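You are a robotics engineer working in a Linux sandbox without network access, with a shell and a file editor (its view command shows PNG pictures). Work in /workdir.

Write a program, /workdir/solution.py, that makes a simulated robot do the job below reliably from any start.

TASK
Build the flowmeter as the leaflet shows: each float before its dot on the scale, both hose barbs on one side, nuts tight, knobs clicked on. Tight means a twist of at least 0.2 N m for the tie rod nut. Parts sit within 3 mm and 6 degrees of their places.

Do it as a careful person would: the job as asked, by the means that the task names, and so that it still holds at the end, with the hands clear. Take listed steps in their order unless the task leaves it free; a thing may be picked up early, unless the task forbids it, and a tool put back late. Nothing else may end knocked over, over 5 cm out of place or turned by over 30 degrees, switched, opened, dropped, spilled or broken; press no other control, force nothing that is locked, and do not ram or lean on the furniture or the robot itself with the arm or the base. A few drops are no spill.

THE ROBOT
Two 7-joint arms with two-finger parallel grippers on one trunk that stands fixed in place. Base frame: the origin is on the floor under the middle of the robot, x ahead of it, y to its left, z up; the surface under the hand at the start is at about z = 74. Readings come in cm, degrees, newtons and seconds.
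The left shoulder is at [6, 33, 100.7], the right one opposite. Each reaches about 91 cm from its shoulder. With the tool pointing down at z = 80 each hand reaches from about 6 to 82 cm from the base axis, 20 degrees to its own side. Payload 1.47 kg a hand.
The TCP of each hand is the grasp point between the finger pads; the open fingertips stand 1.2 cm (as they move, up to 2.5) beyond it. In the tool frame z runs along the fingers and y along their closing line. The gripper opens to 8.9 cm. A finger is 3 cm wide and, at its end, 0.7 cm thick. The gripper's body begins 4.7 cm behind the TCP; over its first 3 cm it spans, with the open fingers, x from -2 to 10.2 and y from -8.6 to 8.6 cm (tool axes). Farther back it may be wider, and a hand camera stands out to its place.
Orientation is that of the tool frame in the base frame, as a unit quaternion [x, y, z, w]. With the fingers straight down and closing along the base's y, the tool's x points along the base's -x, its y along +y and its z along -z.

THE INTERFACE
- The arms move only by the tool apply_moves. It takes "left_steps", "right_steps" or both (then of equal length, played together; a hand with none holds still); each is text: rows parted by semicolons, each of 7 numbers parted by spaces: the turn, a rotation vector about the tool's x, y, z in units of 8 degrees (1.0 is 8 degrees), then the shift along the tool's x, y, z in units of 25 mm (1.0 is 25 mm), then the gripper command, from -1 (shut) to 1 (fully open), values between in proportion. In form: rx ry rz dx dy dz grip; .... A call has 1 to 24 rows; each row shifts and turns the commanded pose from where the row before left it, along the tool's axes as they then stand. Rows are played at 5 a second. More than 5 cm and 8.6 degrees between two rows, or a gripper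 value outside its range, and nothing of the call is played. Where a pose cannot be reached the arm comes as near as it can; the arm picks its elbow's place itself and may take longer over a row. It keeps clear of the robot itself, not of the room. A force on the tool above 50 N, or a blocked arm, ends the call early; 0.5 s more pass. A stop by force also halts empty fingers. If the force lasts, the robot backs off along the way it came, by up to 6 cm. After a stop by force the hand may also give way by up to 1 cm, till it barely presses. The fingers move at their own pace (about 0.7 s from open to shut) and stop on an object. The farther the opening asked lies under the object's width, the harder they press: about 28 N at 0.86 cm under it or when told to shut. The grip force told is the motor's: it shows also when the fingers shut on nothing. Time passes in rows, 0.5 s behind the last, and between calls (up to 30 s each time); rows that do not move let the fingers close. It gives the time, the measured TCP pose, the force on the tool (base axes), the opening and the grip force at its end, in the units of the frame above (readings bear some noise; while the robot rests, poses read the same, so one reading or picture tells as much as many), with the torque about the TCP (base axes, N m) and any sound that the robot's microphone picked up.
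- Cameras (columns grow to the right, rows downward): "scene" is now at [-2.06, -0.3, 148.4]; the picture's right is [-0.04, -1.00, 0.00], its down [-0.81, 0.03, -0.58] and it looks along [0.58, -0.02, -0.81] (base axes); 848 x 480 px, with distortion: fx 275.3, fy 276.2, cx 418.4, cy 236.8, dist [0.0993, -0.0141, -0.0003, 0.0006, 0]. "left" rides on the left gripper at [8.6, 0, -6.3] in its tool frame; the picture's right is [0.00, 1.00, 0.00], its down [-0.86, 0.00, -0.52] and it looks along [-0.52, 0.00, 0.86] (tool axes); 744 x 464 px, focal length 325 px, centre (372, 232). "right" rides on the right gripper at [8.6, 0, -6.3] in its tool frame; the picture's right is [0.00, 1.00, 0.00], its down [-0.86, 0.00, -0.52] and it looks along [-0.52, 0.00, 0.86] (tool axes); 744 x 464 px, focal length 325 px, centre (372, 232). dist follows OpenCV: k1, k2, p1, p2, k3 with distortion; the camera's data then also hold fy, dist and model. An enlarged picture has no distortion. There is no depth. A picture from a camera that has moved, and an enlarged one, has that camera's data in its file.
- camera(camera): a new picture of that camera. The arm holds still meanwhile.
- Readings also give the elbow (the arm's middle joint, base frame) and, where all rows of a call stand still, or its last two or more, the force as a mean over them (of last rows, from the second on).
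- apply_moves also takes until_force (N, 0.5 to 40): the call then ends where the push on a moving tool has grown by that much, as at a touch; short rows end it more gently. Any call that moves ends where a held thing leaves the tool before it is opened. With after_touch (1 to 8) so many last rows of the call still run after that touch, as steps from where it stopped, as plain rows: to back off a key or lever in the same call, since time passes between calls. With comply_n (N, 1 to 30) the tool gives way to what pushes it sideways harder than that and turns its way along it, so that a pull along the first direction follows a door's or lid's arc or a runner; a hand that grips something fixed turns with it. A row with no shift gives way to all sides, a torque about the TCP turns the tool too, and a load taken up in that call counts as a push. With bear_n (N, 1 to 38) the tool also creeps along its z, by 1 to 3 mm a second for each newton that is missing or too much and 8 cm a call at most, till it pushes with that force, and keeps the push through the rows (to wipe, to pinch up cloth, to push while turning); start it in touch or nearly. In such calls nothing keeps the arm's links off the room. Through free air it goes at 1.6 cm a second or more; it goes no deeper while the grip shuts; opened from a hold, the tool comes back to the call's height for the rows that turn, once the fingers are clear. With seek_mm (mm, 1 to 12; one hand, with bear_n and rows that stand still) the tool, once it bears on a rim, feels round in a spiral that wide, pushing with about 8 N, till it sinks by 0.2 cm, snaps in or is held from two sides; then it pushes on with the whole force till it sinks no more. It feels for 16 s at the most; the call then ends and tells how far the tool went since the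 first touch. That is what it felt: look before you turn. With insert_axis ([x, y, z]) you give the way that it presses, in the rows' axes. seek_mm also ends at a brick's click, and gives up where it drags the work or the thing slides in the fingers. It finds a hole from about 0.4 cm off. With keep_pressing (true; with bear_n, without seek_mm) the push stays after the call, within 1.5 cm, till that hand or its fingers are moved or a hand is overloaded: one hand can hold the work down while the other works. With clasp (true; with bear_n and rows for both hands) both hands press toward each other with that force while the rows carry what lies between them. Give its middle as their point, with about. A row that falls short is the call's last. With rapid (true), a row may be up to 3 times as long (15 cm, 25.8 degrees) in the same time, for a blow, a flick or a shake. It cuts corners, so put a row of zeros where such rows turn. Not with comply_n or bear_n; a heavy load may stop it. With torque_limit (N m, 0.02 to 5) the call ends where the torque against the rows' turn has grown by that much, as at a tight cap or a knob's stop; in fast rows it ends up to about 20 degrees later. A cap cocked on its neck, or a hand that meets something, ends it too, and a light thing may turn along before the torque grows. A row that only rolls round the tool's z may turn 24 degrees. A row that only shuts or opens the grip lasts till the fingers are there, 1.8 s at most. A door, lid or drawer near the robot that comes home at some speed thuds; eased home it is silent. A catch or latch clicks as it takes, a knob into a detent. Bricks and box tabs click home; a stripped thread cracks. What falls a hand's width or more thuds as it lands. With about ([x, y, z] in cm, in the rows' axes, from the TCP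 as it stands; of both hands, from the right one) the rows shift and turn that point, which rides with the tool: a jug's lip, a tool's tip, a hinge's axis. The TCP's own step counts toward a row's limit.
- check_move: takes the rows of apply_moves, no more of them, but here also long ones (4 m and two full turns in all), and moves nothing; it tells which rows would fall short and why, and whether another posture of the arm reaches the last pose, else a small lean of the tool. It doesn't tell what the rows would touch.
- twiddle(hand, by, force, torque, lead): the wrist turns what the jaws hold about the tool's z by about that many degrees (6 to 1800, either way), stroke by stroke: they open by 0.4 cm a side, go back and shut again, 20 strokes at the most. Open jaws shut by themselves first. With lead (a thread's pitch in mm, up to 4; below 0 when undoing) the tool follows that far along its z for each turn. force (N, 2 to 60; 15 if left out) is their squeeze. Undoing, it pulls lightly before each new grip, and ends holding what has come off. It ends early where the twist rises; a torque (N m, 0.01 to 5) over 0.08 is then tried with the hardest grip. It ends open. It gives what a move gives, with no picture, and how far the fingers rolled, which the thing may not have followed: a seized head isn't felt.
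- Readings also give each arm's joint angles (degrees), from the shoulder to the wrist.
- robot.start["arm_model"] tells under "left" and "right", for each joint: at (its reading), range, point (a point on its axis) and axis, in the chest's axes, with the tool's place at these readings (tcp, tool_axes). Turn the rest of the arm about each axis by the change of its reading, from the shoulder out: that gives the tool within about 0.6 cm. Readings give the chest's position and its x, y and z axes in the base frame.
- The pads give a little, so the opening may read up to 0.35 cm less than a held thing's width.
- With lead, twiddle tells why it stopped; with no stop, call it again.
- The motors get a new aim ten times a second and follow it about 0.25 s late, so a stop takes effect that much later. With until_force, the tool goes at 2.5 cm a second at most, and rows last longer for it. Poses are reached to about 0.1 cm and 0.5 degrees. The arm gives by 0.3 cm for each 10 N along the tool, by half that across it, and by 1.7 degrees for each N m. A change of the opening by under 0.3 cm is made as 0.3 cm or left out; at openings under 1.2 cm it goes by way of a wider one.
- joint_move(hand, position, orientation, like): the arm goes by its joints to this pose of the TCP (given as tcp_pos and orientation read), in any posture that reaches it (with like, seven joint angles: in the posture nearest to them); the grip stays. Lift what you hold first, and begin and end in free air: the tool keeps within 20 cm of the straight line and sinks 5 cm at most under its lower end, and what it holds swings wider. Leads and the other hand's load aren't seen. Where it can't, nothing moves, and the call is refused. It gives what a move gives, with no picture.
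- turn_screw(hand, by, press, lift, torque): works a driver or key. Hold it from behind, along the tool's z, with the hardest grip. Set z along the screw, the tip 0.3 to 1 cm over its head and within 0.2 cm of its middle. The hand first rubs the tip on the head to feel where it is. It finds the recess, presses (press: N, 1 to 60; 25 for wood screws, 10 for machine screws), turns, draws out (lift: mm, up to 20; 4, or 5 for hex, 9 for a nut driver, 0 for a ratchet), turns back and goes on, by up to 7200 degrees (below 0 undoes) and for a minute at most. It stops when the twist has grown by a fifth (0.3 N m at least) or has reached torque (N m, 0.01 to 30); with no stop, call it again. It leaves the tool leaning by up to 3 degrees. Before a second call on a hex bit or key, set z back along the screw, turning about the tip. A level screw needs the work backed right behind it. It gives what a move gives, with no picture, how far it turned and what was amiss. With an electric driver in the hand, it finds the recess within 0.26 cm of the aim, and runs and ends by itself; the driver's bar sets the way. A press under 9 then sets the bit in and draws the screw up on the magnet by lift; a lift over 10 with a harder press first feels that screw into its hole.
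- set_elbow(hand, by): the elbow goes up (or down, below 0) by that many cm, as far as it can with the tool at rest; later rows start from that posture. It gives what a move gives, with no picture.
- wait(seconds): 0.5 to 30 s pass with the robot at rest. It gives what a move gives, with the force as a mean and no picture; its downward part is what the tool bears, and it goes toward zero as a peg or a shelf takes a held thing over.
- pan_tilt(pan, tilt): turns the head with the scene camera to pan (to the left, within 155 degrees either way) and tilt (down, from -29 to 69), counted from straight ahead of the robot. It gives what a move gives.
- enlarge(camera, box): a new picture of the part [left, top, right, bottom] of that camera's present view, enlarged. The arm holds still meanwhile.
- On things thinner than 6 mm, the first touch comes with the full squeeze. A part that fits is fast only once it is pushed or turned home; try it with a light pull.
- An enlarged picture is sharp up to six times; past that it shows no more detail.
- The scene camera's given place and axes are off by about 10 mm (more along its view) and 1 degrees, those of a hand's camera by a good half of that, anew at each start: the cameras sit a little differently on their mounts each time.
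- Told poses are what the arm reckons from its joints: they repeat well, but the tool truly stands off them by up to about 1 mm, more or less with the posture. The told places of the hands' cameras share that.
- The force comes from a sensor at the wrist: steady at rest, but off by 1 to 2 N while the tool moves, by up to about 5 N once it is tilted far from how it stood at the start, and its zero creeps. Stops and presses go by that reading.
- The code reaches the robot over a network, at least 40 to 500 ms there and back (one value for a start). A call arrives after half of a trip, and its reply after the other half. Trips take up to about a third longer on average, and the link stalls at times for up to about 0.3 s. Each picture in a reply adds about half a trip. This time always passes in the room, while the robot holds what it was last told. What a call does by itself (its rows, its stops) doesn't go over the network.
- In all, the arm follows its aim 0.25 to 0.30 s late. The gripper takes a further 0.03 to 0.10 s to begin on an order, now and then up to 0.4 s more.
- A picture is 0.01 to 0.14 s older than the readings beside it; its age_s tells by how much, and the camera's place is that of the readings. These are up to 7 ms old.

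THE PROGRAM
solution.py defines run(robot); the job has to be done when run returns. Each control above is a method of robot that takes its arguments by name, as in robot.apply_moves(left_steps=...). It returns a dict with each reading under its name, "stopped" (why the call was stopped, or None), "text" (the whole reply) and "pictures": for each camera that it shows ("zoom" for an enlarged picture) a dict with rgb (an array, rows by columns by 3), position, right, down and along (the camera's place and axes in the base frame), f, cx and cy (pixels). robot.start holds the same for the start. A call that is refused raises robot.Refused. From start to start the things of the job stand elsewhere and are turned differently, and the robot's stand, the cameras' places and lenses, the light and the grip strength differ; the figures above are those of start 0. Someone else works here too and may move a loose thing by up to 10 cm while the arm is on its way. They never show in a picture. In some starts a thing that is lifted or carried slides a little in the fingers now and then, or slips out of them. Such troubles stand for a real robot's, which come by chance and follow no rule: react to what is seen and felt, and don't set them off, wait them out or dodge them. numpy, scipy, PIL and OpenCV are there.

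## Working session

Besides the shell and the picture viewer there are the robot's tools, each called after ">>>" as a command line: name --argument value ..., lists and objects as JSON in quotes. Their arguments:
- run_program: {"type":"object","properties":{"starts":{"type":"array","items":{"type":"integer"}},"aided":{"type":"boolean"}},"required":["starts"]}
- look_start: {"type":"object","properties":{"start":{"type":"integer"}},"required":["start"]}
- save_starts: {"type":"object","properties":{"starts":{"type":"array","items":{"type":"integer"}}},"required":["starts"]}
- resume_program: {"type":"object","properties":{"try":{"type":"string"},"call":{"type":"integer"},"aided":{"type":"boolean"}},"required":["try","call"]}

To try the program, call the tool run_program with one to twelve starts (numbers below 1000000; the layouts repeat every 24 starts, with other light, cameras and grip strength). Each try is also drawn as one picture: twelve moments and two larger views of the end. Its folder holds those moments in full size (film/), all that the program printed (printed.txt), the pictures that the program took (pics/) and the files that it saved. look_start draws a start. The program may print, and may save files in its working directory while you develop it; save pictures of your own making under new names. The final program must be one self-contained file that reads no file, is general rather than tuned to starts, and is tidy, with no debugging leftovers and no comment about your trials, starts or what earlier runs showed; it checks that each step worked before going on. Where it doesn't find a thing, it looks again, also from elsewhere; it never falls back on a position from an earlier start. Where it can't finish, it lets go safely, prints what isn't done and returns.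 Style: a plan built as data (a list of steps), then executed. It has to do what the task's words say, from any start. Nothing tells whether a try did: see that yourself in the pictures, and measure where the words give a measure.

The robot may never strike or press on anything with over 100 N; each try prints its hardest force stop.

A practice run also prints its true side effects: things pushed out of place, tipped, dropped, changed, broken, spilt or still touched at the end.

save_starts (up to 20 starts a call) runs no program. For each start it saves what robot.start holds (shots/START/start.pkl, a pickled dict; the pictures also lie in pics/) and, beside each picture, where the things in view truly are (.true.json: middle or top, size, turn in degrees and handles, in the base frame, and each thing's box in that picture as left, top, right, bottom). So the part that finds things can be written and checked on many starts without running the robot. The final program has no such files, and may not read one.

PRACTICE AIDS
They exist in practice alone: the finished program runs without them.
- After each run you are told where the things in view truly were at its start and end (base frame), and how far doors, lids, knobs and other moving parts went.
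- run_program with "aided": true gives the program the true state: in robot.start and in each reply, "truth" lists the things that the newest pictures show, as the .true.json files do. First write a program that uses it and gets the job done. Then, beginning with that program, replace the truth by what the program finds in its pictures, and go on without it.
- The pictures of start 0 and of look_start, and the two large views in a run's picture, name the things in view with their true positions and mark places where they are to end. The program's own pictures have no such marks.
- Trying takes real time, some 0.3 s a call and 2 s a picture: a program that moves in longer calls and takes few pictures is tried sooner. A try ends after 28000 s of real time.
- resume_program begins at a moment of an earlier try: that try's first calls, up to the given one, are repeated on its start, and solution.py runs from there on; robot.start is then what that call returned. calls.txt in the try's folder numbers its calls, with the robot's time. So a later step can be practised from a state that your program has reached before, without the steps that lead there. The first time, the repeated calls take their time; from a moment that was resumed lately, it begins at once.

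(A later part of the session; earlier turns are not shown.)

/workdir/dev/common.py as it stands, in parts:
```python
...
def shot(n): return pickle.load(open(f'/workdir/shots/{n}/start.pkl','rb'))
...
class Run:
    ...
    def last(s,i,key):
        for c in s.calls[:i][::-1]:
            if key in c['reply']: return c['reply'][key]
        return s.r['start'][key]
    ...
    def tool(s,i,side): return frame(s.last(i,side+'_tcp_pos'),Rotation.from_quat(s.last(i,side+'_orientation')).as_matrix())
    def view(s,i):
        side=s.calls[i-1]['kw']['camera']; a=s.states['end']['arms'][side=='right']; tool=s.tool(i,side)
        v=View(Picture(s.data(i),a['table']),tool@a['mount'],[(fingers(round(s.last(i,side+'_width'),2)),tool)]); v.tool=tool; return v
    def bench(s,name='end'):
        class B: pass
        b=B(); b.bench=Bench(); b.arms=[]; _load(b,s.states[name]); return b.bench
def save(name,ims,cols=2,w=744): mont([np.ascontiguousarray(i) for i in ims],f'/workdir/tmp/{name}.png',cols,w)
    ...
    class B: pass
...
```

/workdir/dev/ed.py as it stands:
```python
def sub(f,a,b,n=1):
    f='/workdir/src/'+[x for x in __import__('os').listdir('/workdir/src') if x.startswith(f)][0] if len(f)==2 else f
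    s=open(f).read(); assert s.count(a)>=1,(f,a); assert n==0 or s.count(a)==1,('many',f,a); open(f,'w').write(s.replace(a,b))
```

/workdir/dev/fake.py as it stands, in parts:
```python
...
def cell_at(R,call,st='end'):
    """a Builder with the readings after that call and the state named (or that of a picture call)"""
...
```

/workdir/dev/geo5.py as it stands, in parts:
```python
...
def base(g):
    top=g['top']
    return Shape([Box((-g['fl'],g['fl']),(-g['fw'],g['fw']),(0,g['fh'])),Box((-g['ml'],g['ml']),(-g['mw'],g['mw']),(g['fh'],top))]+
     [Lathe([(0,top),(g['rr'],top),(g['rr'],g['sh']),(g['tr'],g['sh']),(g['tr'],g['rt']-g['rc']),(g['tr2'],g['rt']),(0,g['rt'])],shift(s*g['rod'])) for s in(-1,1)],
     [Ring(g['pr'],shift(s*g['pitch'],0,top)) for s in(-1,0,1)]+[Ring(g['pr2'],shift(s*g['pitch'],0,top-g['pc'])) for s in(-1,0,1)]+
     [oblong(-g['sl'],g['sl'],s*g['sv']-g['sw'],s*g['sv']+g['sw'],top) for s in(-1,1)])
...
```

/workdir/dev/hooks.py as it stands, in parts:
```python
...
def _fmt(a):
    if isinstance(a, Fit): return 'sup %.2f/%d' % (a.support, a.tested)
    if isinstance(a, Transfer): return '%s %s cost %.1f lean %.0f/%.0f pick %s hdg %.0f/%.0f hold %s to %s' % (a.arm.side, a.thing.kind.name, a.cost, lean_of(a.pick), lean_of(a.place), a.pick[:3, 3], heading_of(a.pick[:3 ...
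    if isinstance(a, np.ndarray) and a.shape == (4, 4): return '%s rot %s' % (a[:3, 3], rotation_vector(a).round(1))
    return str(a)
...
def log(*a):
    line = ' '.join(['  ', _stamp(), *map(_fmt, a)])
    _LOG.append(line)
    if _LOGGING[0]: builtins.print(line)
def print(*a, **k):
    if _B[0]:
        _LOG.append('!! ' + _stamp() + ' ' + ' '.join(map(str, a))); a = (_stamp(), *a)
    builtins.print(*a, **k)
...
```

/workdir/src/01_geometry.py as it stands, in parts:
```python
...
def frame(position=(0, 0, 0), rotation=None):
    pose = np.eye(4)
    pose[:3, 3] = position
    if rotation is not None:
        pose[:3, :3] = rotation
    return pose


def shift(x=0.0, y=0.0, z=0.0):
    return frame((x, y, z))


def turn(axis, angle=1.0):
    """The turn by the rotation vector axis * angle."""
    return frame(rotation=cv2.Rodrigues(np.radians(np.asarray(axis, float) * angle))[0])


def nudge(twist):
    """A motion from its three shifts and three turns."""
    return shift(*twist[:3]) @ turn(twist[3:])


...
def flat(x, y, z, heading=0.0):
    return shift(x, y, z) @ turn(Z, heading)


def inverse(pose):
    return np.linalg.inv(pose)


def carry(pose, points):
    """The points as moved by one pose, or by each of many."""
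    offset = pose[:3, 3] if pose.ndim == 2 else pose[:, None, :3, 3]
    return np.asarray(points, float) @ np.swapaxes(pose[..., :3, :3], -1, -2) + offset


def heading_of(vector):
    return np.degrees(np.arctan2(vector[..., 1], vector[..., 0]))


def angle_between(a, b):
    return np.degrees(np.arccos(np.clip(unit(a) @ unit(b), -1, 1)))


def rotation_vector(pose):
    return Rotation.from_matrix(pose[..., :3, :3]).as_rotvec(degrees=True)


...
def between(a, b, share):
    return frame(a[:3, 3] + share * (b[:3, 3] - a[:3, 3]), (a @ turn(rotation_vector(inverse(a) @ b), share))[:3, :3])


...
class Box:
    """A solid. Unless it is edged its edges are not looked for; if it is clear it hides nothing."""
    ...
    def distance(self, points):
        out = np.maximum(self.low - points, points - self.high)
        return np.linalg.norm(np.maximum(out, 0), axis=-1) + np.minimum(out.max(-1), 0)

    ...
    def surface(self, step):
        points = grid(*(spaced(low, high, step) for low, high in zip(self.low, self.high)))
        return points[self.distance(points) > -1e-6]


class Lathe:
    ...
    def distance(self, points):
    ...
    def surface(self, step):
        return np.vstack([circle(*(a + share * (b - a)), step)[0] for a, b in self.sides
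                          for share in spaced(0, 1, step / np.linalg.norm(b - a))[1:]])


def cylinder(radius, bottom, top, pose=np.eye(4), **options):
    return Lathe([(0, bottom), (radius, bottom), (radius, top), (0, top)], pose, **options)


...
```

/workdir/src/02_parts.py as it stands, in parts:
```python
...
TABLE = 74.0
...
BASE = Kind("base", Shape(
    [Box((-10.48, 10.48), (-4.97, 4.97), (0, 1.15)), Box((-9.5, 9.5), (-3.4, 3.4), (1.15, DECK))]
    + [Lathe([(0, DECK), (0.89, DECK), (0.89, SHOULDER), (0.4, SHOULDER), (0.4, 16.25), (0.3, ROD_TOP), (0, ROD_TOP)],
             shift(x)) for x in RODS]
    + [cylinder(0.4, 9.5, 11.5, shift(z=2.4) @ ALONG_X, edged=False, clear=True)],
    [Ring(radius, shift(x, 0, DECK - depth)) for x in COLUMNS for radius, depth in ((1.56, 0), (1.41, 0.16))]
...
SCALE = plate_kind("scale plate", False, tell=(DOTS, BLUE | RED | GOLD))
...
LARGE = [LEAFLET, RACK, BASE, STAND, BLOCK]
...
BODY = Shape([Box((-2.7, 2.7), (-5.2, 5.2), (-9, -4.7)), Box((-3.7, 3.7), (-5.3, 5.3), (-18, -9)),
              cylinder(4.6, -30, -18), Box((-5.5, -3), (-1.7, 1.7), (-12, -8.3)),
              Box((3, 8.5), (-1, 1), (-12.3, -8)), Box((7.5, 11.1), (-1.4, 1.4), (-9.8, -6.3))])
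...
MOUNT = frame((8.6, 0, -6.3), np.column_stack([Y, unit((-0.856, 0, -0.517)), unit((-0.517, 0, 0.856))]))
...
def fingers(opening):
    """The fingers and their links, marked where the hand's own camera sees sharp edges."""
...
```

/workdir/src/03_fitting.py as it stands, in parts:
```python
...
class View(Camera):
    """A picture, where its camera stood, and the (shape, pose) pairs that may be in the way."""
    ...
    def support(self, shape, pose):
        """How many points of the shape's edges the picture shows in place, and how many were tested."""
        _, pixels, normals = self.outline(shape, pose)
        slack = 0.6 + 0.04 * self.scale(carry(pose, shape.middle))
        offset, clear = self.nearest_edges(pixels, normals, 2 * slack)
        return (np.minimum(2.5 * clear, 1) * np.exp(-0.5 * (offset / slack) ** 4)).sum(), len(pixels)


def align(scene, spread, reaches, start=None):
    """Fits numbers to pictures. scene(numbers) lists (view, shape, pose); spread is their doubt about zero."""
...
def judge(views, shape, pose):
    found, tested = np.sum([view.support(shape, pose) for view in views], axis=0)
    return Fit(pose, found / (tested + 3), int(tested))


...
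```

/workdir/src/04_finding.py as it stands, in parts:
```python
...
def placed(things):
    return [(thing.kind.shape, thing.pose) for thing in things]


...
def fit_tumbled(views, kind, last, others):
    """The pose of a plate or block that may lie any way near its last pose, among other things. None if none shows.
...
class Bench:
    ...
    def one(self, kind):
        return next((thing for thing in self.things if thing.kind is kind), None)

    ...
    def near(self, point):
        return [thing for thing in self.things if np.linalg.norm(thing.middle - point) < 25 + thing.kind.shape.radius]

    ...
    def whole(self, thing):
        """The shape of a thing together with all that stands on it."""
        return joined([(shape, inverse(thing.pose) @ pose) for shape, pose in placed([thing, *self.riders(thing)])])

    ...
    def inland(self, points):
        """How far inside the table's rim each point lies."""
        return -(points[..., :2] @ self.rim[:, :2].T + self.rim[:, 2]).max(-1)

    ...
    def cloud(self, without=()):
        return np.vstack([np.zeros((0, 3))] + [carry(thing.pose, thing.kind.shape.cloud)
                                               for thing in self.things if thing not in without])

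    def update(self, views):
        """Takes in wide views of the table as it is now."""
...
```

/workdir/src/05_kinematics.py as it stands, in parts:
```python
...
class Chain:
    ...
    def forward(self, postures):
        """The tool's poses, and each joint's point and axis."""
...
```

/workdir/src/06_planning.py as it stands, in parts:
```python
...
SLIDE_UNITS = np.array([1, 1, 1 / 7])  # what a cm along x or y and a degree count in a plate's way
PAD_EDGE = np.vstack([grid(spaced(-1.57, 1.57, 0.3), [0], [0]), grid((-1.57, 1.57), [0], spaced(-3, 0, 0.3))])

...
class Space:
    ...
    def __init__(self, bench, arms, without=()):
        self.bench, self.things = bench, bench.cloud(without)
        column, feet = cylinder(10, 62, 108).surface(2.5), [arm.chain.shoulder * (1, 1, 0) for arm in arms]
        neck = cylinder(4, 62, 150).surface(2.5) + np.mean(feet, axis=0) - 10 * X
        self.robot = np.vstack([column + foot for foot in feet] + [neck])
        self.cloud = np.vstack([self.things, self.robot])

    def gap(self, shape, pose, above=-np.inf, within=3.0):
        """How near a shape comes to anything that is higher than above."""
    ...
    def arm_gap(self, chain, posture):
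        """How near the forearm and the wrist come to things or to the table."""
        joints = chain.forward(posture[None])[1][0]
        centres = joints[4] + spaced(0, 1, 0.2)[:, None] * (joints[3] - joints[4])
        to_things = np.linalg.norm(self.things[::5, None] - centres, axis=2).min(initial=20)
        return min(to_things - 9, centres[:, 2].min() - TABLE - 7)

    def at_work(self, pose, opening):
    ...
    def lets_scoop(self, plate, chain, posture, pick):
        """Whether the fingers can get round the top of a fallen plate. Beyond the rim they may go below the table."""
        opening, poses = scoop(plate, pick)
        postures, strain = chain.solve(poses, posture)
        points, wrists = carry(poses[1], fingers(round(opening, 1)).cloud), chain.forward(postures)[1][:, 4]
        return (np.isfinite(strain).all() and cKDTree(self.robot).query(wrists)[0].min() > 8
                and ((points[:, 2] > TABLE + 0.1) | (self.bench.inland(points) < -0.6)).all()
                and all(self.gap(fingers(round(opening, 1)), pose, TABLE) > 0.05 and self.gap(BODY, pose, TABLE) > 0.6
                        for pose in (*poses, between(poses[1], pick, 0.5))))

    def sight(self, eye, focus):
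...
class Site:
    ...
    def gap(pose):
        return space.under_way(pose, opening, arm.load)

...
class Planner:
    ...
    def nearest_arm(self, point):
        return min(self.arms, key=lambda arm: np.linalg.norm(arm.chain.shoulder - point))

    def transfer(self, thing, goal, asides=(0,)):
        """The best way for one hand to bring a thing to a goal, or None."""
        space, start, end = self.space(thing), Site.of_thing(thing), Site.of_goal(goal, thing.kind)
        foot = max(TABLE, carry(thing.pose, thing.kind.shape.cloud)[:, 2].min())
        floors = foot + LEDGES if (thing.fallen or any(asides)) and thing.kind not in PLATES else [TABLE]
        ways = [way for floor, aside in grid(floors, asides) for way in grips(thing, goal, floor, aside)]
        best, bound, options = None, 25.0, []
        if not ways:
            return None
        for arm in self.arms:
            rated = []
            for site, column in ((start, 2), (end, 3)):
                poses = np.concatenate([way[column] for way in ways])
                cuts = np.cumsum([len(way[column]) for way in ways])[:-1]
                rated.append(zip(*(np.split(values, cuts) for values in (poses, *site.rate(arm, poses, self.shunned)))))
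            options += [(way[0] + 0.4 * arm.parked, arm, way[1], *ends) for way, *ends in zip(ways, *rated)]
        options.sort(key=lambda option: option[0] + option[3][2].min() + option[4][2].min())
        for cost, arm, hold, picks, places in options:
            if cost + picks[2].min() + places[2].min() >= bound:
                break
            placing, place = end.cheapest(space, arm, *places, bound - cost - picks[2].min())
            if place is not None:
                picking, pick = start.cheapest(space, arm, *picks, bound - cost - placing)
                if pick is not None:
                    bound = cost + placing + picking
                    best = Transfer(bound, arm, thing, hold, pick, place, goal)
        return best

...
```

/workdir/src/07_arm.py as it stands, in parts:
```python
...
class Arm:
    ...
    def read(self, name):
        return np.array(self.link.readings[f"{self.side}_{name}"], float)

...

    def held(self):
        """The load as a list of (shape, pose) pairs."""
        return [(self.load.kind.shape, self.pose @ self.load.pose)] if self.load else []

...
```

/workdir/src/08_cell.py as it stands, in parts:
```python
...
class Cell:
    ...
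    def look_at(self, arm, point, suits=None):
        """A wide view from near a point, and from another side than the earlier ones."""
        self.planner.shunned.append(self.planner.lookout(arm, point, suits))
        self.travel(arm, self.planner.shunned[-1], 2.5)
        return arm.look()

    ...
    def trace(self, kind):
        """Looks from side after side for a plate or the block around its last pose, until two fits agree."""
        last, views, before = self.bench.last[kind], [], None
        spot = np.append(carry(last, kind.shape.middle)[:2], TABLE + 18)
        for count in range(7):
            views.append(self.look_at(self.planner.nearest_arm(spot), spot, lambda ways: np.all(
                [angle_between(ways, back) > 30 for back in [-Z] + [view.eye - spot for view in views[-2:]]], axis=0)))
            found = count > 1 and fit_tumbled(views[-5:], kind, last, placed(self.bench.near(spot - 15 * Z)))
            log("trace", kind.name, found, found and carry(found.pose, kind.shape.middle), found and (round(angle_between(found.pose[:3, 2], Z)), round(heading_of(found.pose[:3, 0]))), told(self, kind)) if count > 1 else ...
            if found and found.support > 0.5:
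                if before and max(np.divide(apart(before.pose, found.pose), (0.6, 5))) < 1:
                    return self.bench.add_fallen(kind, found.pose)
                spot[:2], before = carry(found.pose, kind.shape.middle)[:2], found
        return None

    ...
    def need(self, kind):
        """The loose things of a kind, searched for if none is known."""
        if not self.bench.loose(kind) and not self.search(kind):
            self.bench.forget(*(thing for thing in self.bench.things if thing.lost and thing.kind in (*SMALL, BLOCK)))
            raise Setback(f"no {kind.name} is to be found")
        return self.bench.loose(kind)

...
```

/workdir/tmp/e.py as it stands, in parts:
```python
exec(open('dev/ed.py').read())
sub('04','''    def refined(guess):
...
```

View /workdir/tmp/a.png

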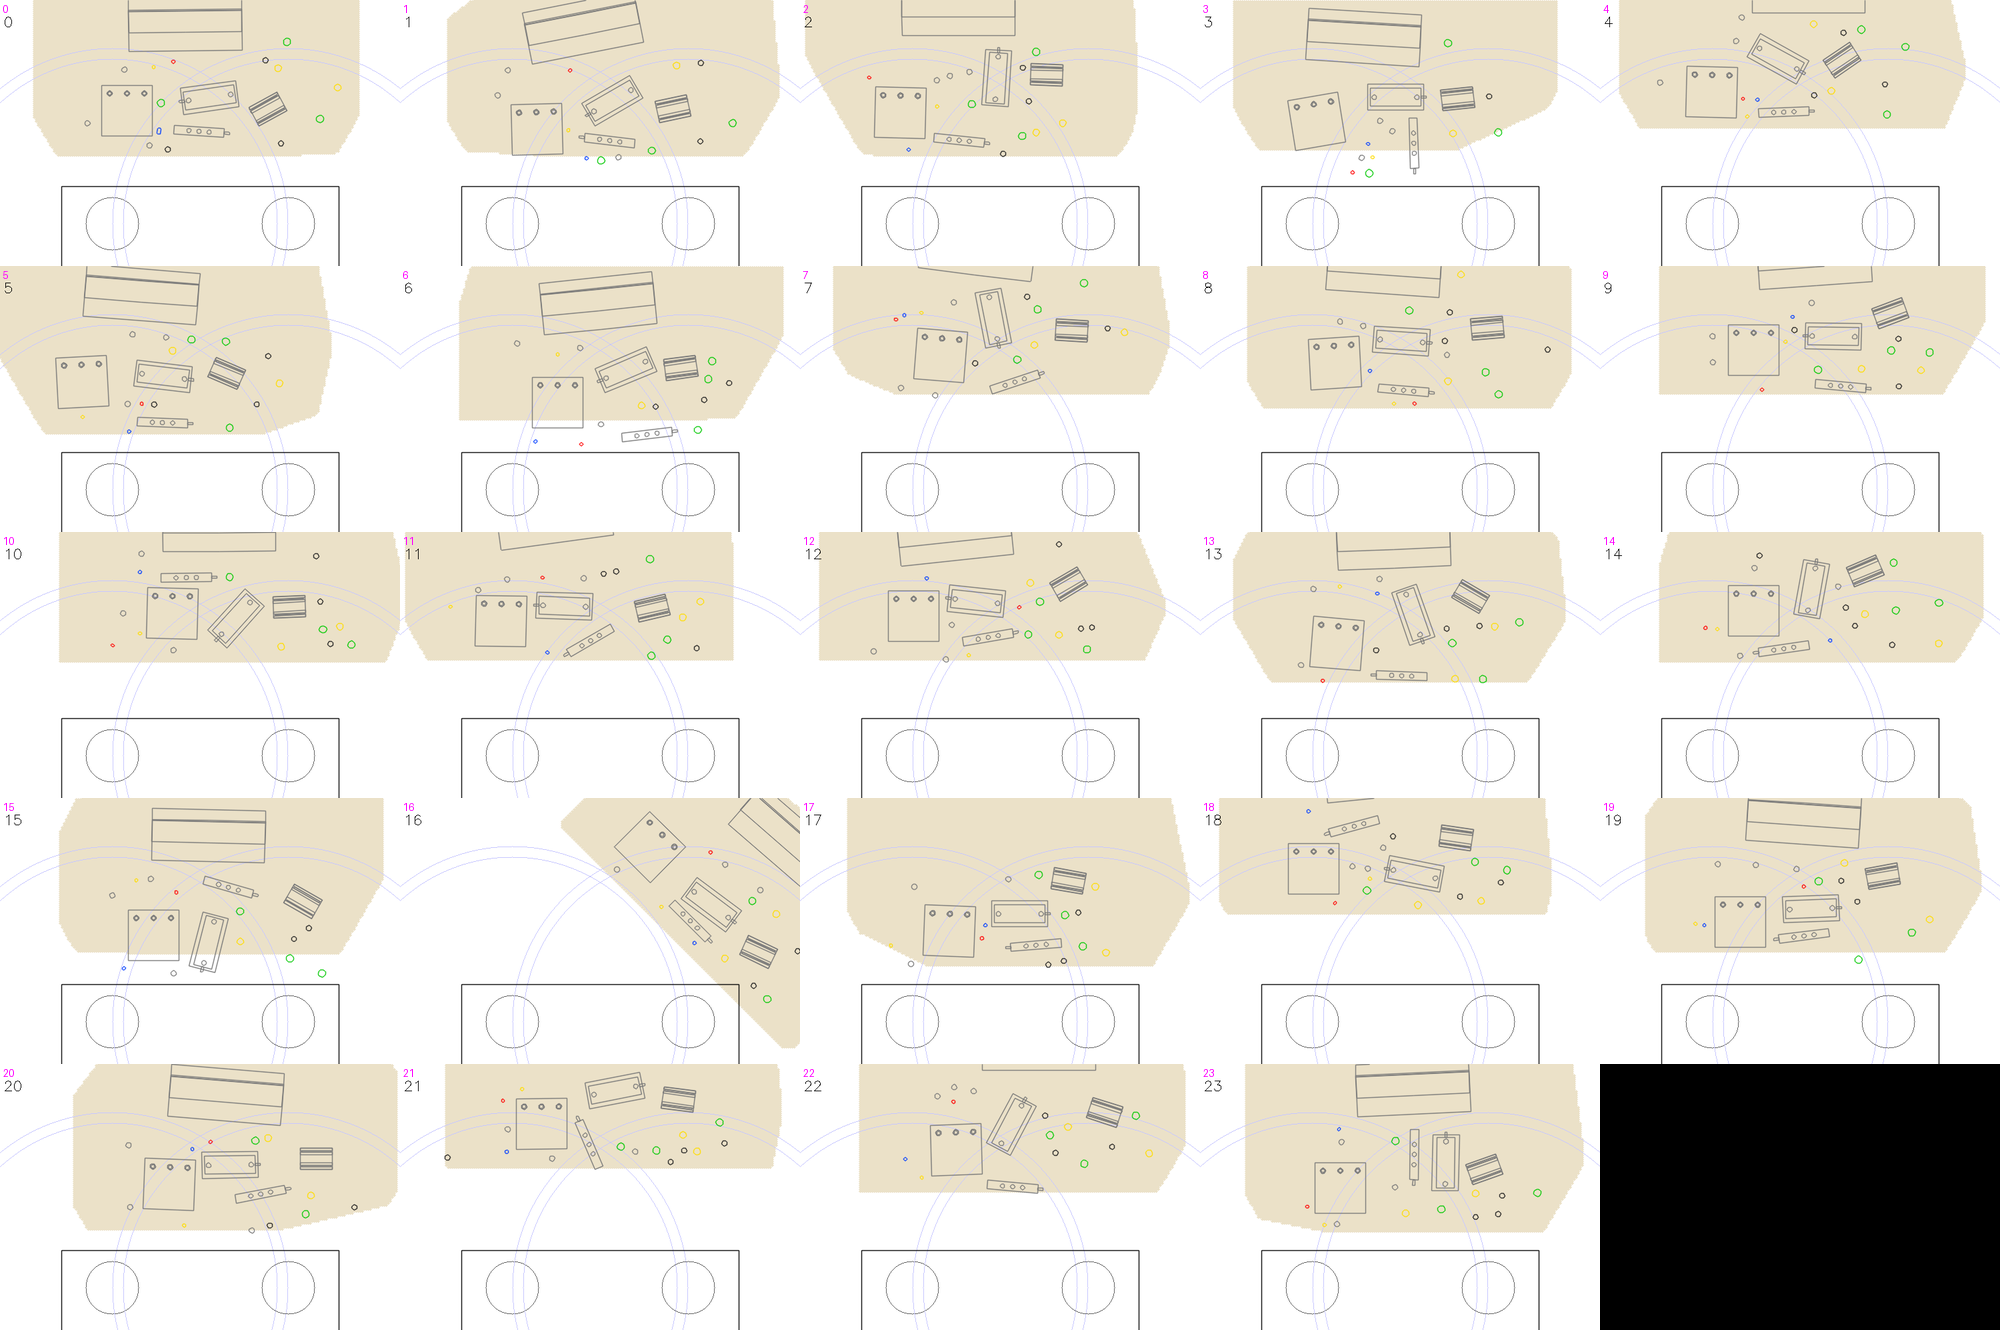

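```bash
cd /workdir; python - <<'E'
exec(open('/workdir/dev/fake.py').read())
save('a',[shot(n)['pictures']['scene']['rgb'] for n in range(24)],4,500)
E
```

```text
(no output)
```

View /workdir/tmp/a.png

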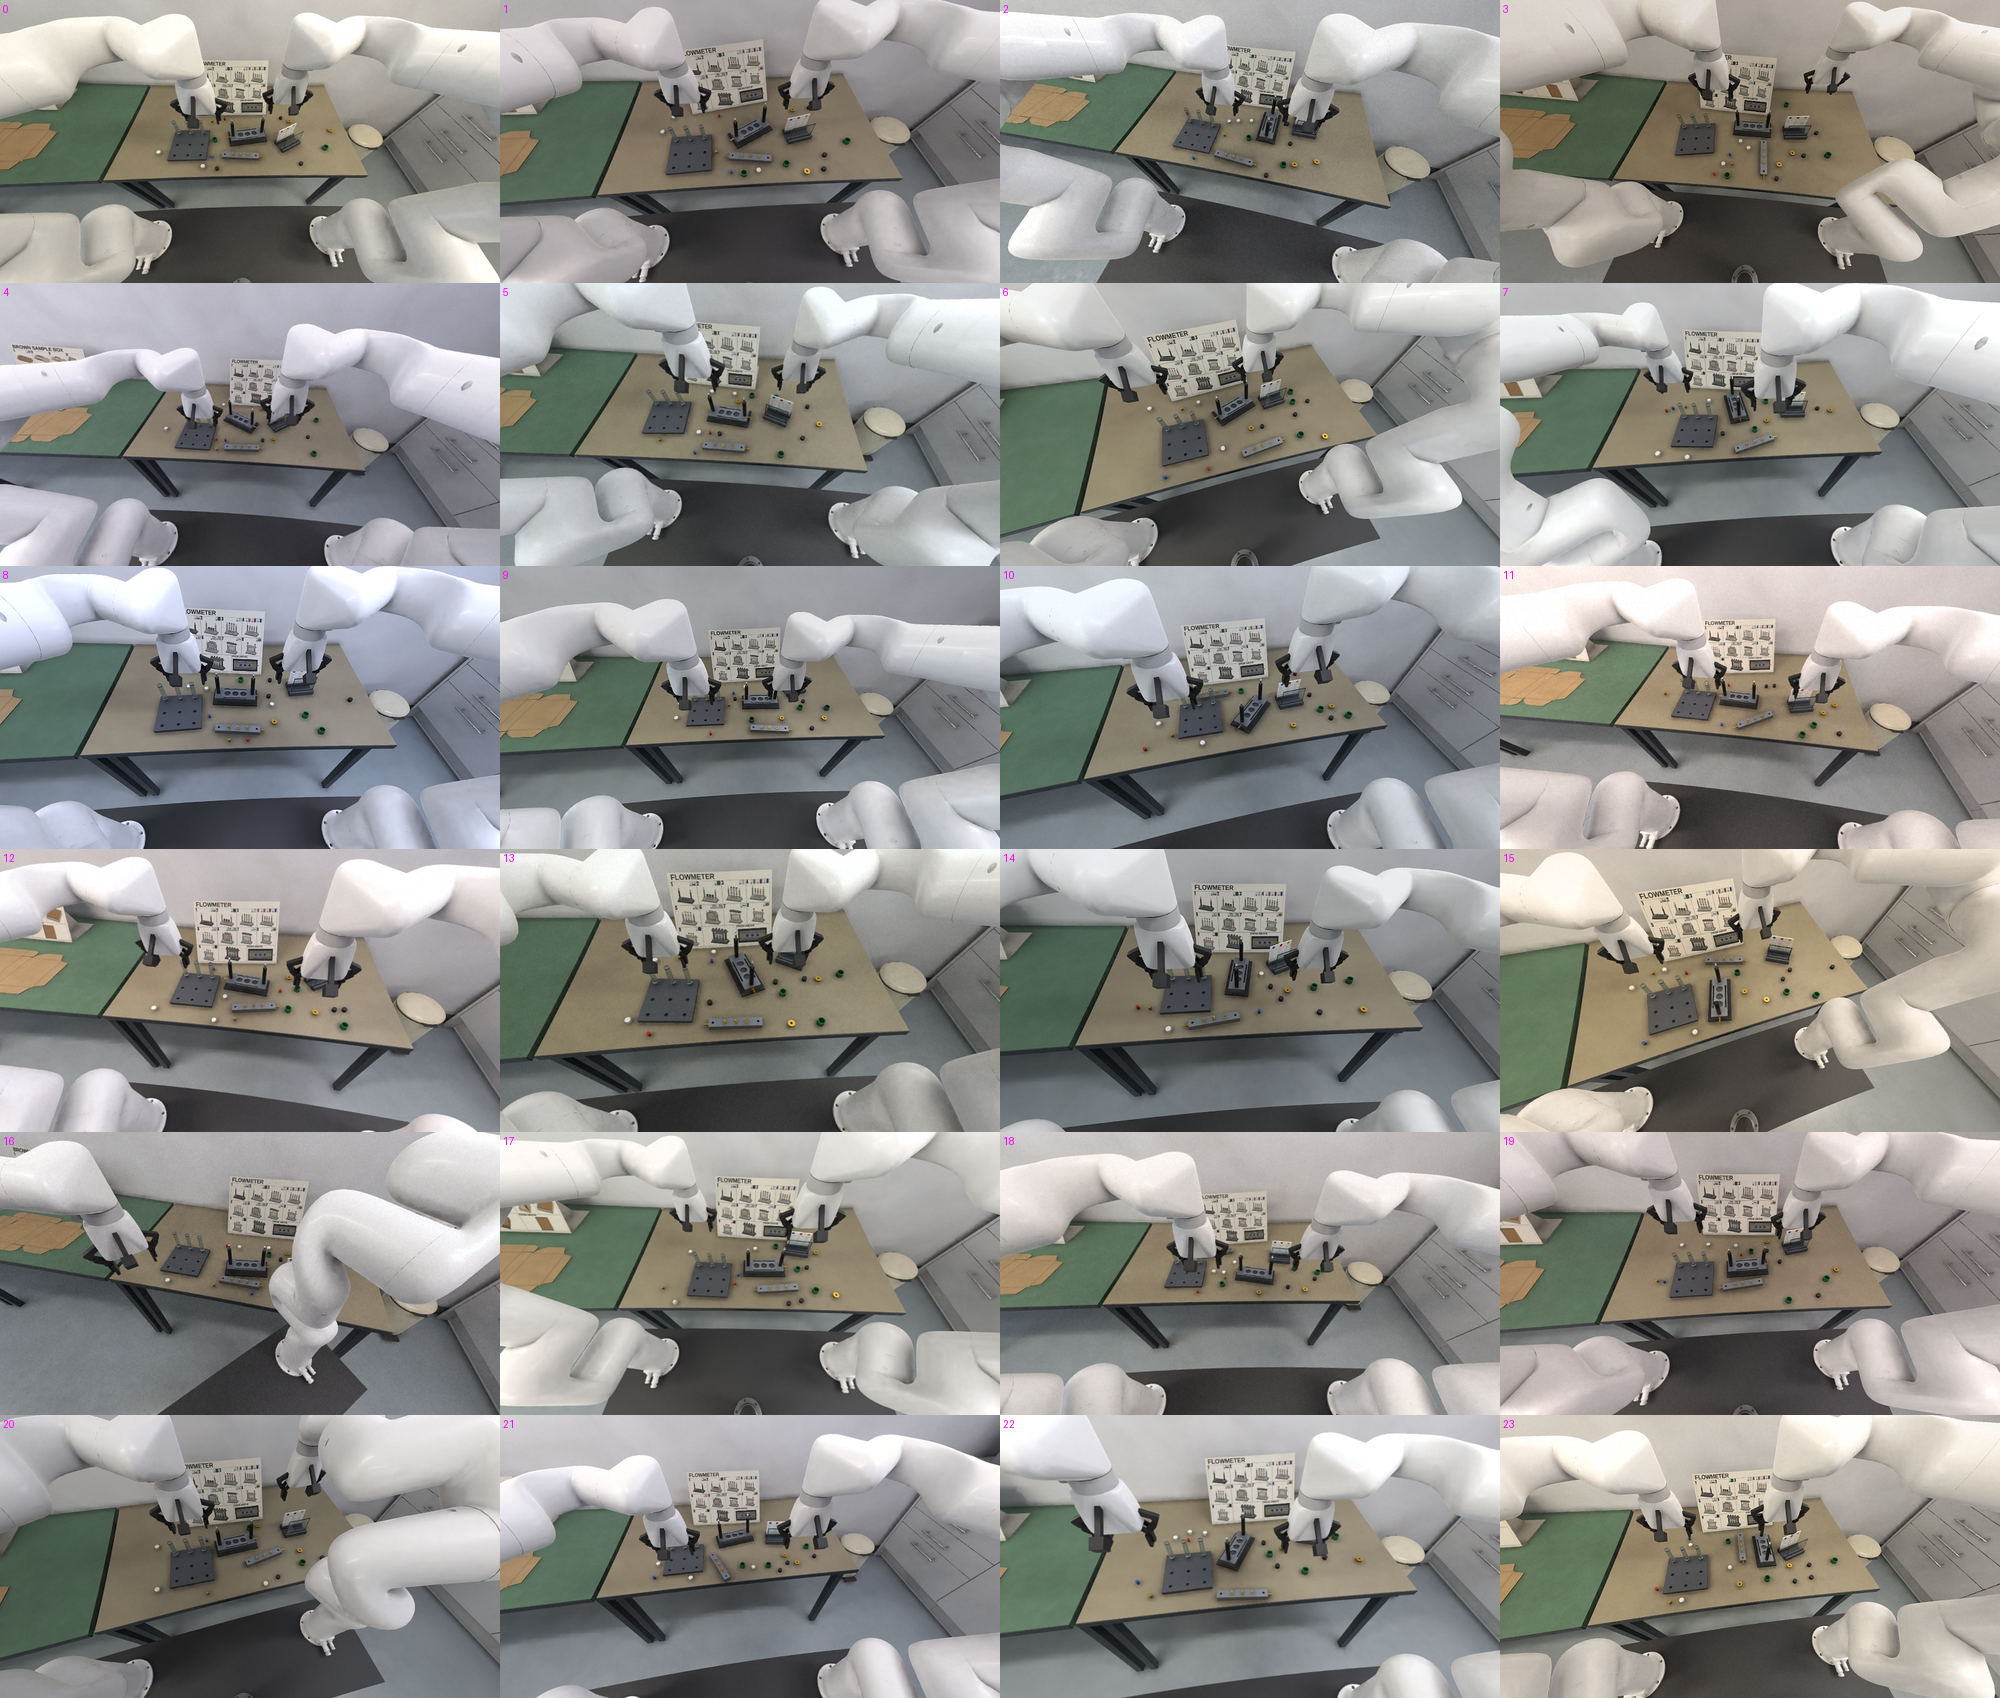

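```bash
cd /workdir; python - <<'E'
exec(open('dev/ed.py').read())
sub('07','''    def held(self):
''','''    def true_up(self, view, shape, pose):
        """Corrects the camera's tilt, which the fingers leave in some doubt, from a far view of a known thing."""
        def tilted(angles):
            return View(view.picture, self.pose @ turn((*angles, 0)) @ self.mount, view.screens)

        angles = align(lambda angles: [(tilted(angles), shape, pose)], (0.5, 0.5), (6, 4, 3, 2))
        log("true up", self.side, angles, judge([view], shape, pose), judge([tilted(angles)], shape, pose))  # DEV
        if judge([tilted(angles)], shape, pose).support > 0.55:
            self.mount = turn((*angles, 0)) @ self.mount

    def held(self):
''')
sub('08','''        spot = np.append(carry(last, kind.shape.middle)[:2], TABLE + 18)
        for count in range(7):
            views.append(self.look_at(self.planner.nearest_arm(spot), spot, lambda ways: np.all(
''','''        spot = np.append(carry(last, kind.shape.middle)[:2], TABLE + 18)
        arm, (base,) = self.planner.nearest_arm(spot), self.need(BASE)
        with suppress(Setback):
            arm.true_up(self.look_at(arm, base.middle + 14 * Z), self.bench.whole(base), base.pose)
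        for count in range(7):
            views.append(self.look_at(arm, spot, lambda ways: np.all(
''')
sub('06','''        self.robot = np.vstack([column + foot for foot in feet] + [neck])
        self.cloud = np.vstack([self.things, self.robot])
''','''        self.cloud = np.vstack([self.things, neck] + [column + foot for foot in feet])
''')
sub('06','''        self.bench, self.things = bench, bench.cloud(without)
        column, feet = cylinder(10, 62, 108).surface(2.5), [arm.chain.shoulder * (1, 1, 0) for arm in arms]
''','''        self.bench, self.arms, self.things = bench, arms, bench.cloud(without)
        column, feet = cylinder(10, 62, 108).surface(2.5), [arm.chain.shoulder * (1, 1, 0) for arm in arms]
''')
sub('06','''        """How near the forearm and the wrist come to things or to the table."""''','''        """How near the forearm and the wrist come to things, to the other arm's column or to the table."""''')
sub('06','''        return min(to_things - 9, centres[:, 2].min() - TABLE - 7)
''','''        other, = (arm.chain.shoulder for arm in self.arms if arm.chain is not chain)
        to_column = np.linalg.norm((centres - other)[:, :2], axis=1).min()
        return min(to_things - 9, to_column - 21, centres[:, 2].min() - TABLE - 7)
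''')
sub('06','''        points, wrists = carry(poses[1], fingers(round(opening, 1)).cloud), chain.forward(postures)[1][:, 4]
        return (np.isfinite(strain).all() and cKDTree(self.robot).query(wrists)[0].min() > 8
                and ((points[:, 2] > TABLE + 0.1) | (self.bench.inland(points) < -0.6)).all()
                and all(self.gap(fingers(round(opening, 1)), pose, TABLE) > 0.05 and self.gap(BODY, pose, TABLE) > 0.6
                        for pose in (*poses, between(poses[1], pick, 0.5))))
''','''        jaws = fingers(round(opening, 1))
        points = carry(poses[1], np.vstack([jaws.cloud, BODY.corners]))
        return (np.isfinite(strain).all() and postures[:, 3].max() < 162 and TRUNK.distance(points).min() > 1.5
                and ((points[:, 2] > TABLE + 0.1) | (self.bench.inland(points) < -0.6)).all()
                and all(self.gap(jaws, pose, TABLE) > 0.05 and self.gap(BODY, pose, TABLE) > 2
                        for pose in (*poses, between(poses[1], pick, 0.5))))
''')
sub('06','''PAD_EDGE =''','''TRUNK = Box((-30, 20), (-52, 52), (0, 73.3))  # the part of the robot that carries the arms' columns
PAD_EDGE =''')
sub('06','''        for arm in self.arms:
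            costs += 2 * np.maximum(30 - np.linalg.norm((spots[:, :3, 3] - arm.chain.shoulder)[:, :2], axis=1), 0)
''','''        costs[TRUNK.distance(carry(spots, 8 * X)[:, 0]) < 2.5] = np.inf
''')
E
cat > dev/u3.py <<'E'
exec(open('/workdir/dev/fake.py').read())
R=Run('024'); b=cell_at(R,18,18); B=b.bench; a=b.arms[1]; base=B.one(BASE); last=R.states['scale plate']['lasts']['scale plate']
m0=a.mount.copy()
for c in (5,11,13):
    b.link.readings.update({k:R.last(c,k) for k in('right_tcp_pos','right_orientation')}); a.mount=m0
    a.true_up(R.view(c),B.whole(base),base.pose); print(_LOG[-1])
def V(c):
    v=R.view(c); return View(v.picture,v.tool@a.mount,v.screens)
for cs in ((5,7,9),(5,7,9,11),(5,7,9,11,13),(7,9,11,13,16),(9,11,13,16,18),(39,41,43),(39,41,43,46)):
    t=time.time(); f=fit_tumbled([V(c) for c in cs],SCALE,last,placed(B.near(np.array([47,-22,77.])))); print(cs,_fmt(f),carry(f.pose,SCALE.shape.middle),angle_between(f.pose[:3,2],Z),heading_of(f.pose[:3,0]),angle_between(f.pose[:3,1],Z),time.time()-t); print(_LOG[-1][:400])
E
python dev/u3.py
```

```text
    true up right [ 0.345 -0.303] sup 0.45/1151 sup 0.76/1145
    true up right [ 0.562 -0.636] sup 0.41/444 sup 0.76/450
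    true up right [ 0.415 -0.203] sup 0.48/759 sup 0.45/771
(5, 7, 9) sup 0.64/301 [ 47.035 -21.893  74.134] 91.02677549867842 -149.08410956089403 1.630546047518322 5.543088674545288
    tumbled (0.63, 301, array([ 47.036, -21.897,  74.098])) (0.36, 204, array([ 49.231, -36.346,  78.859])) (0.33, 297, array([ 50.366, -33.81 ,  79.911])) (0.38, 253, array([ 50.684, -34.175,  78.513])) (0.28, 340, array([ 49.939, -33.515,  80.832])) (0.32, 399, array([ 47.52 , -34.21 ,  82.461]))
(5, 7, 9, 11) sup 0.43/458 [ 47.033 -22.05   73.381] 94.62777023197778 -149.4197713826094 4.8367094811717655 6.819885730743408
    tumbled (0.44, 434, array([ 47.014, -22.046,  73.515])) (0.27, 490, array([ 49.586, -23.913,  79.445])) (0.39, 272, array([ 49.363, -36.006,  78.852])) (0.31, 386, array([ 21.724, -29.142,  79.135])) (0.35, 408, array([ 48.742, -34.994,  78.921])) (0.23, 506, array([ 49.913, -33.492,  80.807]))
(5, 7, 9, 11, 13) sup 0.41/538 [ 39.482 -10.826  79.048] 17.3855267038169 166.7523895562499 107.378001026492 9.094858884811401
    tumbled (0.38, 582, array([ 47.175, -22.427,  73.652])) (0.4, 601, array([ 39.483, -11.039,  79.773])) (0.24, 654, array([ 49.586, -23.967,  79.348])) (0.35, 386, array([ 24.689, -22.241,  79.084])) (0.34, 626, array([ 52.331, -12.926,  80.009])) (0.29, 541, array([ 52.456, -14.688,  79.985]))
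(7, 9, 11, 13, 16) sup 0.47/525 [ 46.67  -22.25   73.478] 95.96753437298459 -149.05554024330476 6.050115036913306 7.69151759147644
    tumbled (0.44, 523, array([ 46.704, -22.249,  73.501])) (0.42, 560, array([ 61.805, -13.711,  79.764])) (0.3, 475, array([ 51.998, -13.136,  79.345])) (0.36, 508, array([ 62.121, -12.967,  79.52 ])) (0.34, 339, array([ 63.728, -11.562,  77.703])) (0.28, 668, array([ 47.413, -32.473,  80.351]))
(9, 11, 13, 16, 18) sup 0.43/563 [ 61.88  -13.599  79.614] 114.75419749125496 141.17643324371474 49.4910589072735 15.887047052383423
    tumbled (0.46, 480, array([ 46.886, -22.62 ,  73.485])) (0.5, 569, array([ 61.717, -13.746,  79.748])) (0.39, 491, array([ 51.734, -13.042,  79.457])) (0.37, 507, array([ 61.932, -12.906,  79.394])) (0.36, 354, array([ 63.759, -14.166,  77.619])) (0.29, 357, array([ 63.528, -11.57 ,  77.53 ]))
(39, 41, 43) sup 0.74/171 [ 47.213 -22.682  73.769] 89.15348870142356 -149.74484794040322 1.286079079155064 5.178201198577881
    tumbled (0.45, 358, array([ 23.445, -22.309,  78.749])) (0.71, 171, array([ 47.245, -22.659,  73.777])) (0.46, 301, array([ 24.168, -18.336,  77.454])) (0.55, 310, array([37.471, -9.459, 79.041])) (0.54, 274, array([38.671, -9.723, 79.598])) (0.34, 354, array([38.521, -9.574, 82.614]))
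(39, 41, 43, 46) sup 0.61/393 [ 62.306 -10.785  80.044] 90.5599793371546 179.47883523994503 54.884144477882565 15.754096746444702
    tumbled (0.58, 394, array([ 62.372, -11.263,  79.956])) (0.43, 296, array([38.635, -8.82 , 78.866])) (0.48, 331, array([38.426, -9.572, 79.693])) (0.32, 317, array([37.751, -8.86 , 78.905])) (0.66, 214, array([ 46.848, -22.796,  73.696])) (0.41, 291, array([38.828, -8.227, 77.78 ]))
```

```bash
cd /workdir; cat > dev/u3.py <<'E'
exec(open('/workdir/dev/fake.py').read())
R=Run('024'); b=cell_at(R,18,18); B=b.bench; a=b.arms[1]; base=B.one(BASE); last=R.states['scale plate']['lasts']['scale plate']
m0=a.mount.copy(); print(inverse(MOUNT)@m0, rotation_vector(inverse(MOUNT)@m0)); print(base.pose[:3,3],rotation_vector(base.pose),carry(base.pose,[.5,0,0]))
pl=flat(46.8,-22.3,74.2,-149)@turn(X,90)@frame(-SCALE.shape.middle); W=B.whole(base)
Vs=[R.view(c) for c in (5,7,9,11,13,16,18,39,41,43,46)]
def scene(n,both=True):
    out=[]
    for v in Vs:
        w=View(v.picture,v.tool@nudge(n[:6])@m0,v.screens)
        out+=[(w,SCALE.shape,shift(*n[6:8])@pl@shift(z=5.3)@turn(Y,n[8])@shift(z=-5.3))]+[(w,W,base.pose@flat(*n[9:11],0,n[11]))]*both
    return out
for sp in ([.001,.001,.001,1,1,.001],[.001,.001,.001,1,1,1],[.5,.5,.5,1,1,1]):
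    n=align(scene,sp+[1,1,2,.5,.5,1],(9,6,4,3,2.5,2)); S=scene(n)
    print(n.round(2),[round(np.divide(*np.sum([v.support(s,p) for v,s,p in S[k::2]],axis=0)),2) for k in (0,1)])
E
python dev/u3.py; grep -n "hold\|refit" runs/019_start111/log.txt | tail -8 | cut -c1-200
```

```text
[[ 1.     0.009  0.005 -0.409]
 [-0.009  1.    -0.018  0.889]
 [-0.005  0.018  1.    -0.778]
 [ 0.     0.     0.     1.   ]] [ 1.017  0.267 -0.533]
[36.234 -2.929 74.043] [ -1.108  -0.399 165.992] [35.749 -2.808 74.037]
[-0.    0.    0.   -0.25 -0.98  0.    0.08 -0.04 -0.25  0.16  0.29 -0.07] [np.float64(0.9), np.float64(0.67)]
[-0.    0.    0.   -0.23 -0.97  0.1   0.09 -0.04 -0.36  0.14  0.27 -0.15] [np.float64(0.9), np.float64(0.67)]
[-0.01  0.19  0.03  0.18 -0.96  0.26  0.07 -0.05 -0.44  0.09  0.25 -0.44] [np.float64(0.87), np.float64(0.69)]
77:   [132 336s] refit stand sup 0.75/866 [-0.56 -0.02  0.14] rot [ 0.1  0.1 -0.4]
78:   [132 336s] plan right tube guard cost 2.9 lean 0/0 pick [ 49.95 -35.29  85.76] hdg 59/-14 hold [-1.9   0.   11.02] to [38.45 -1.01 87.24]
81:   [141 359s] refit base sup 0.89/1870 [-0.23 -0.07  0.02] rot [-0.2  0.8 -0.1]
85:   [153 390s] refit base sup 0.77/1346 [ 0.06 -0.24  0.01] rot [-0.1 -0.2 -0.3]
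88:   [156 397s] refit stand sup 0.87/693 [-0.03  0.02 -0.08] rot [-0.2  0.  -0.1]
89:   [156 397s] plan right scale plate cost 3.1 lean 0/1 pick [ 54.82 -38.16  85.69] hdg 59/-14 hold [-1.9   0.   11.02] to [37.24 -6.05 87.27]
96:   [178 451s] refit valve block sup 0.92/406 [ 0.02  0.08 -0.06] rot [-0.   0.1 -0.2]
97:   [178 451s] plan right valve block cost 1.0 lean 0/1 pick [ 56.61 -10.54  76.72] hdg 73/-14 hold [0.   0.   2.78] to [36.01 -2.98 90.12]
```

```bash
cd /workdir; python - <<'E'
exec(open('dev/ed.py').read())
s=open('src/07_arm.py').read(); a=s.index('    def true_up('); b=s.index('    def held(self)'); open('src/07_arm.py','w').write(s[:a]+s[b:])
sub('08','''        arm, (base,) = self.planner.nearest_arm(spot), self.need(BASE)
        with suppress(Setback):
            arm.true_up(self.look_at(arm, base.middle + 14 * Z), self.bench.whole(base), base.pose)
''','''        arm = self.planner.nearest_arm(spot)
''')
sub('08','''            found = count > 1 and fit_tumbled(views[-5:], kind, last, placed(self.bench.near(spot - 15 * Z)))
''','''            others = self.bench.near(spot - 15 * Z)
            landmarks = placed(thing for thing in others if thing.kind in LARGE and not thing.lost)
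            found = count > 1 and fit_tumbled(trued(views, arm.mount, landmarks)[-5:], kind, last, placed(others))
''')
s=open('src/03_fitting.py').read()
s+='''

def trued(views, mount, landmarks):
    """One camera's views, corrected for the tilt that the fingers leave in doubt, so that they agree on landmarks."""
    def tilted(numbers):
        tilt = inverse(mount) @ turn((*numbers[:2], 0)) @ mount
        return [View(view.picture, view.pose @ tilt, view.screens) for view in views]

    def scene(numbers):
        return [(view, shape, pose @ flat(x, y, 0, heading)) for view in tilted(numbers)
                for (shape, pose), (x, y, heading) in zip(landmarks, numbers[2:].reshape(-1, 3))]

    if not landmarks: return views  # DEV
    numbers = align(scene, [0.5, 0.5] + [0.5, 0.5, 1] * len(landmarks), (8, 6, 4, 3, 2))  # DEV
    log("trued", numbers)  # DEV
    return tilted(numbers)  # DEV
    return tilted(align(scene, [0.5, 0.5] + [0.5, 0.5, 1] * len(landmarks), (8, 6, 4, 3, 2))) if landmarks else views
'''
open('src/03_fitting.py','w').write(s)
E
cat > dev/u3.py <<'E'
exec(open('/workdir/dev/fake.py').read())
R=Run('024'); b=cell_at(R,18,18); B=b.bench; a=b.arms[1]; base=B.one(BASE); last=R.states['scale plate']['lasts']['scale plate']
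near=B.near(np.array([47,-22,77.])); L=placed(t for t in near if t.kind in LARGE)
for cs in ((5,7,9),(5,7,9,11),(5,7,9,11,13),(7,9,11,13,16),(9,11,13,16,18),(39,41,43),(39,41,43,46)):
    t=time.time(); V=trued([R.view(c) for c in cs],a.mount,L); print(_LOG[-1],time.time()-t); f=fit_tumbled(V,SCALE,last,placed(near)); print(cs,_fmt(f),carry(f.pose,SCALE.shape.middle),angle_between(f.pose[:3,2],Z),heading_of(f.pose[:3,0]),angle_between(f.pose[:3,1],Z),time.time()-t); print(_LOG[-1][:400])
E
python dev/u3.py
```

```text
    trued [-0.233 -1.08   0.154  0.698  0.036  0.231  0.357 -0.169  0.183  0.027  0.48   0.038  0.146 -0.156] 0.6400008201599121
(5, 7, 9) sup 0.87/325 [ 46.92  -22.399  74.272] 89.57182229796501 -149.0826559864261 0.4345401696074067 6.061013698577881
    tumbled (0.87, 325, array([ 46.92 , -22.4  ,  74.293])) (0.23, 314, array([ 24.409, -31.618,  78.714])) (0.45, 286, array([ 22.992, -39.615,  78.921])) (0.23, 222, array([ 24.556, -26.797,  78.618])) (0.46, 279, array([ 50.426, -33.794,  79.02 ])) (0.43, 268, array([ 49.193, -35.682,  79.576]))
    trued [-0.14  -1.022  0.17   0.509  0.317  0.217  0.284  0.086  0.162  0.017  0.493  0.024  0.104 -0.052] 0.8872370719909668
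(5, 7, 9, 11) sup 0.85/446 [ 46.87  -22.291  74.226] 89.97599103566986 -149.08674598972868 0.3326740459721982 7.112501382827759
    tumbled (0.86, 446, array([ 46.868, -22.288,  74.229])) (0.8, 447, array([ 46.87 , -22.326,  74.452])) (0.26, 420, array([ 24.435, -31.764,  78.598])) (0.37, 347, array([ 24.129, -26.424,  78.757])) (0.26, 409, array([ 24.502, -33.316,  78.603])) (0.3, 539, array([ 49.513, -23.858,  79.683]))
    trued [-0.147 -0.987  0.157  0.516  0.291  0.154  0.269 -0.152  0.185  0.032  0.481  0.018  0.11  -0.027] 1.074324607849121
(5, 7, 9, 11, 13) sup 0.88/591 [ 46.929 -22.36   74.27 ] 89.62974497758887 -149.1865137696886 0.40287997117573743 7.601619243621826
    tumbled (0.87, 591, array([ 46.932, -22.363,  74.278])) (0.38, 425, array([ 24.028, -26.504,  78.565])) (0.25, 715, array([ 49.523, -23.895,  79.647])) (0.37, 610, array([ 38.988, -11.04 ,  81.112])) (0.36, 425, array([ 24.129, -32.041,  78.755])) (0.19, 766, array([ 43.842, -20.847,  79.863]))
    trued [-0.18  -0.988  0.148  0.498  0.311  0.177  0.227 -0.372  0.203 -0.035  0.225  0.025  0.104 -0.051] 1.114699125289917
(7, 9, 11, 13, 16) sup 0.91/638 [ 46.904 -22.333  74.274] 89.69846306203767 -149.21149082781167 0.3015371016595881 7.504796981811523
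    tumbled (0.9, 638, array([ 46.903, -22.332,  74.275])) (0.4, 496, array([ 61.959, -14.417,  79.631])) (0.38, 360, array([ 63.082, -14.256,  78.047])) (0.21, 745, array([ 43.692, -20.658,  80.046])) (0.35, 359, array([ 63.822, -11.833,  77.672])) (0.44, 305, array([ 64.783, -15.134,  77.234]))
    trued [-0.185 -0.992  0.148  0.494  0.305  0.164  0.2   -0.624  0.219 -0.055  0.108  0.035  0.105 -0.029] 1.0657901763916016
(9, 11, 13, 16, 18) sup 0.94/569 [ 46.899 -22.348  74.25 ] 89.22146391071307 -149.23966410951365 0.7809726076089035 8.413955926895142
    tumbled (0.94, 555, array([ 46.894, -22.347,  74.254])) (0.39, 525, array([ 61.903, -14.316,  79.71 ])) (0.39, 658, array([ 61.355, -14.815,  80.407])) (0.36, 358, array([ 63.697, -11.702,  77.379])) (0.45, 322, array([ 64.78 , -15.075,  77.258])) (0.36, 508, array([ 61.602, -13.068,  79.435]))
    trued [-0.443 -0.273  0.43   0.322  0.236  0.005  0.185  0.252  0.564  0.191  0.279  0.435  0.276  0.015] 0.6312472820281982
(39, 41, 43) sup 0.77/165 [ 46.948 -22.67   73.806] 89.69502600590897 -149.44589075753285 3.352270714572645 6.122835397720337
    tumbled (0.72, 170, array([ 47.008, -22.576,  73.75 ])) (0.39, 329, array([ 23.31 , -24.834,  78.99 ])) (0.5, 264, array([37.344, -9.593, 79.45 ])) (0.4, 358, array([38.205, -9.2  , 82.783])) (0.41, 298, array([ 40.421, -11.715,  78.69 ])) (0.4, 233, array([37.97 , -8.303, 78.325]))
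    trued [-0.245 -0.942  0.027  0.38   0.297  0.168 -0.006  1.935  0.222 -0.01   0.288  0.169  0.063 -0.119] 0.8672170639038086
(39, 41, 43, 46) sup 0.88/222 [ 46.91  -22.355  74.1  ] 90.00522522817779 -149.37847632216312 1.3991181188981612 8.433533191680908
    tumbled (0.48, 321, array([38.667, -8.912, 79.347])) (0.48, 299, array([38.75 , -8.191, 78.558])) (0.44, 312, array([37.551, -8.028, 78.589])) (0.58, 225, array([ 46.904, -22.76 ,  74.43 ])) (0.46, 372, array([38.693, -9.792, 80.206])) (0.56, 231, array([37.566, -3.649, 82.416]))
```

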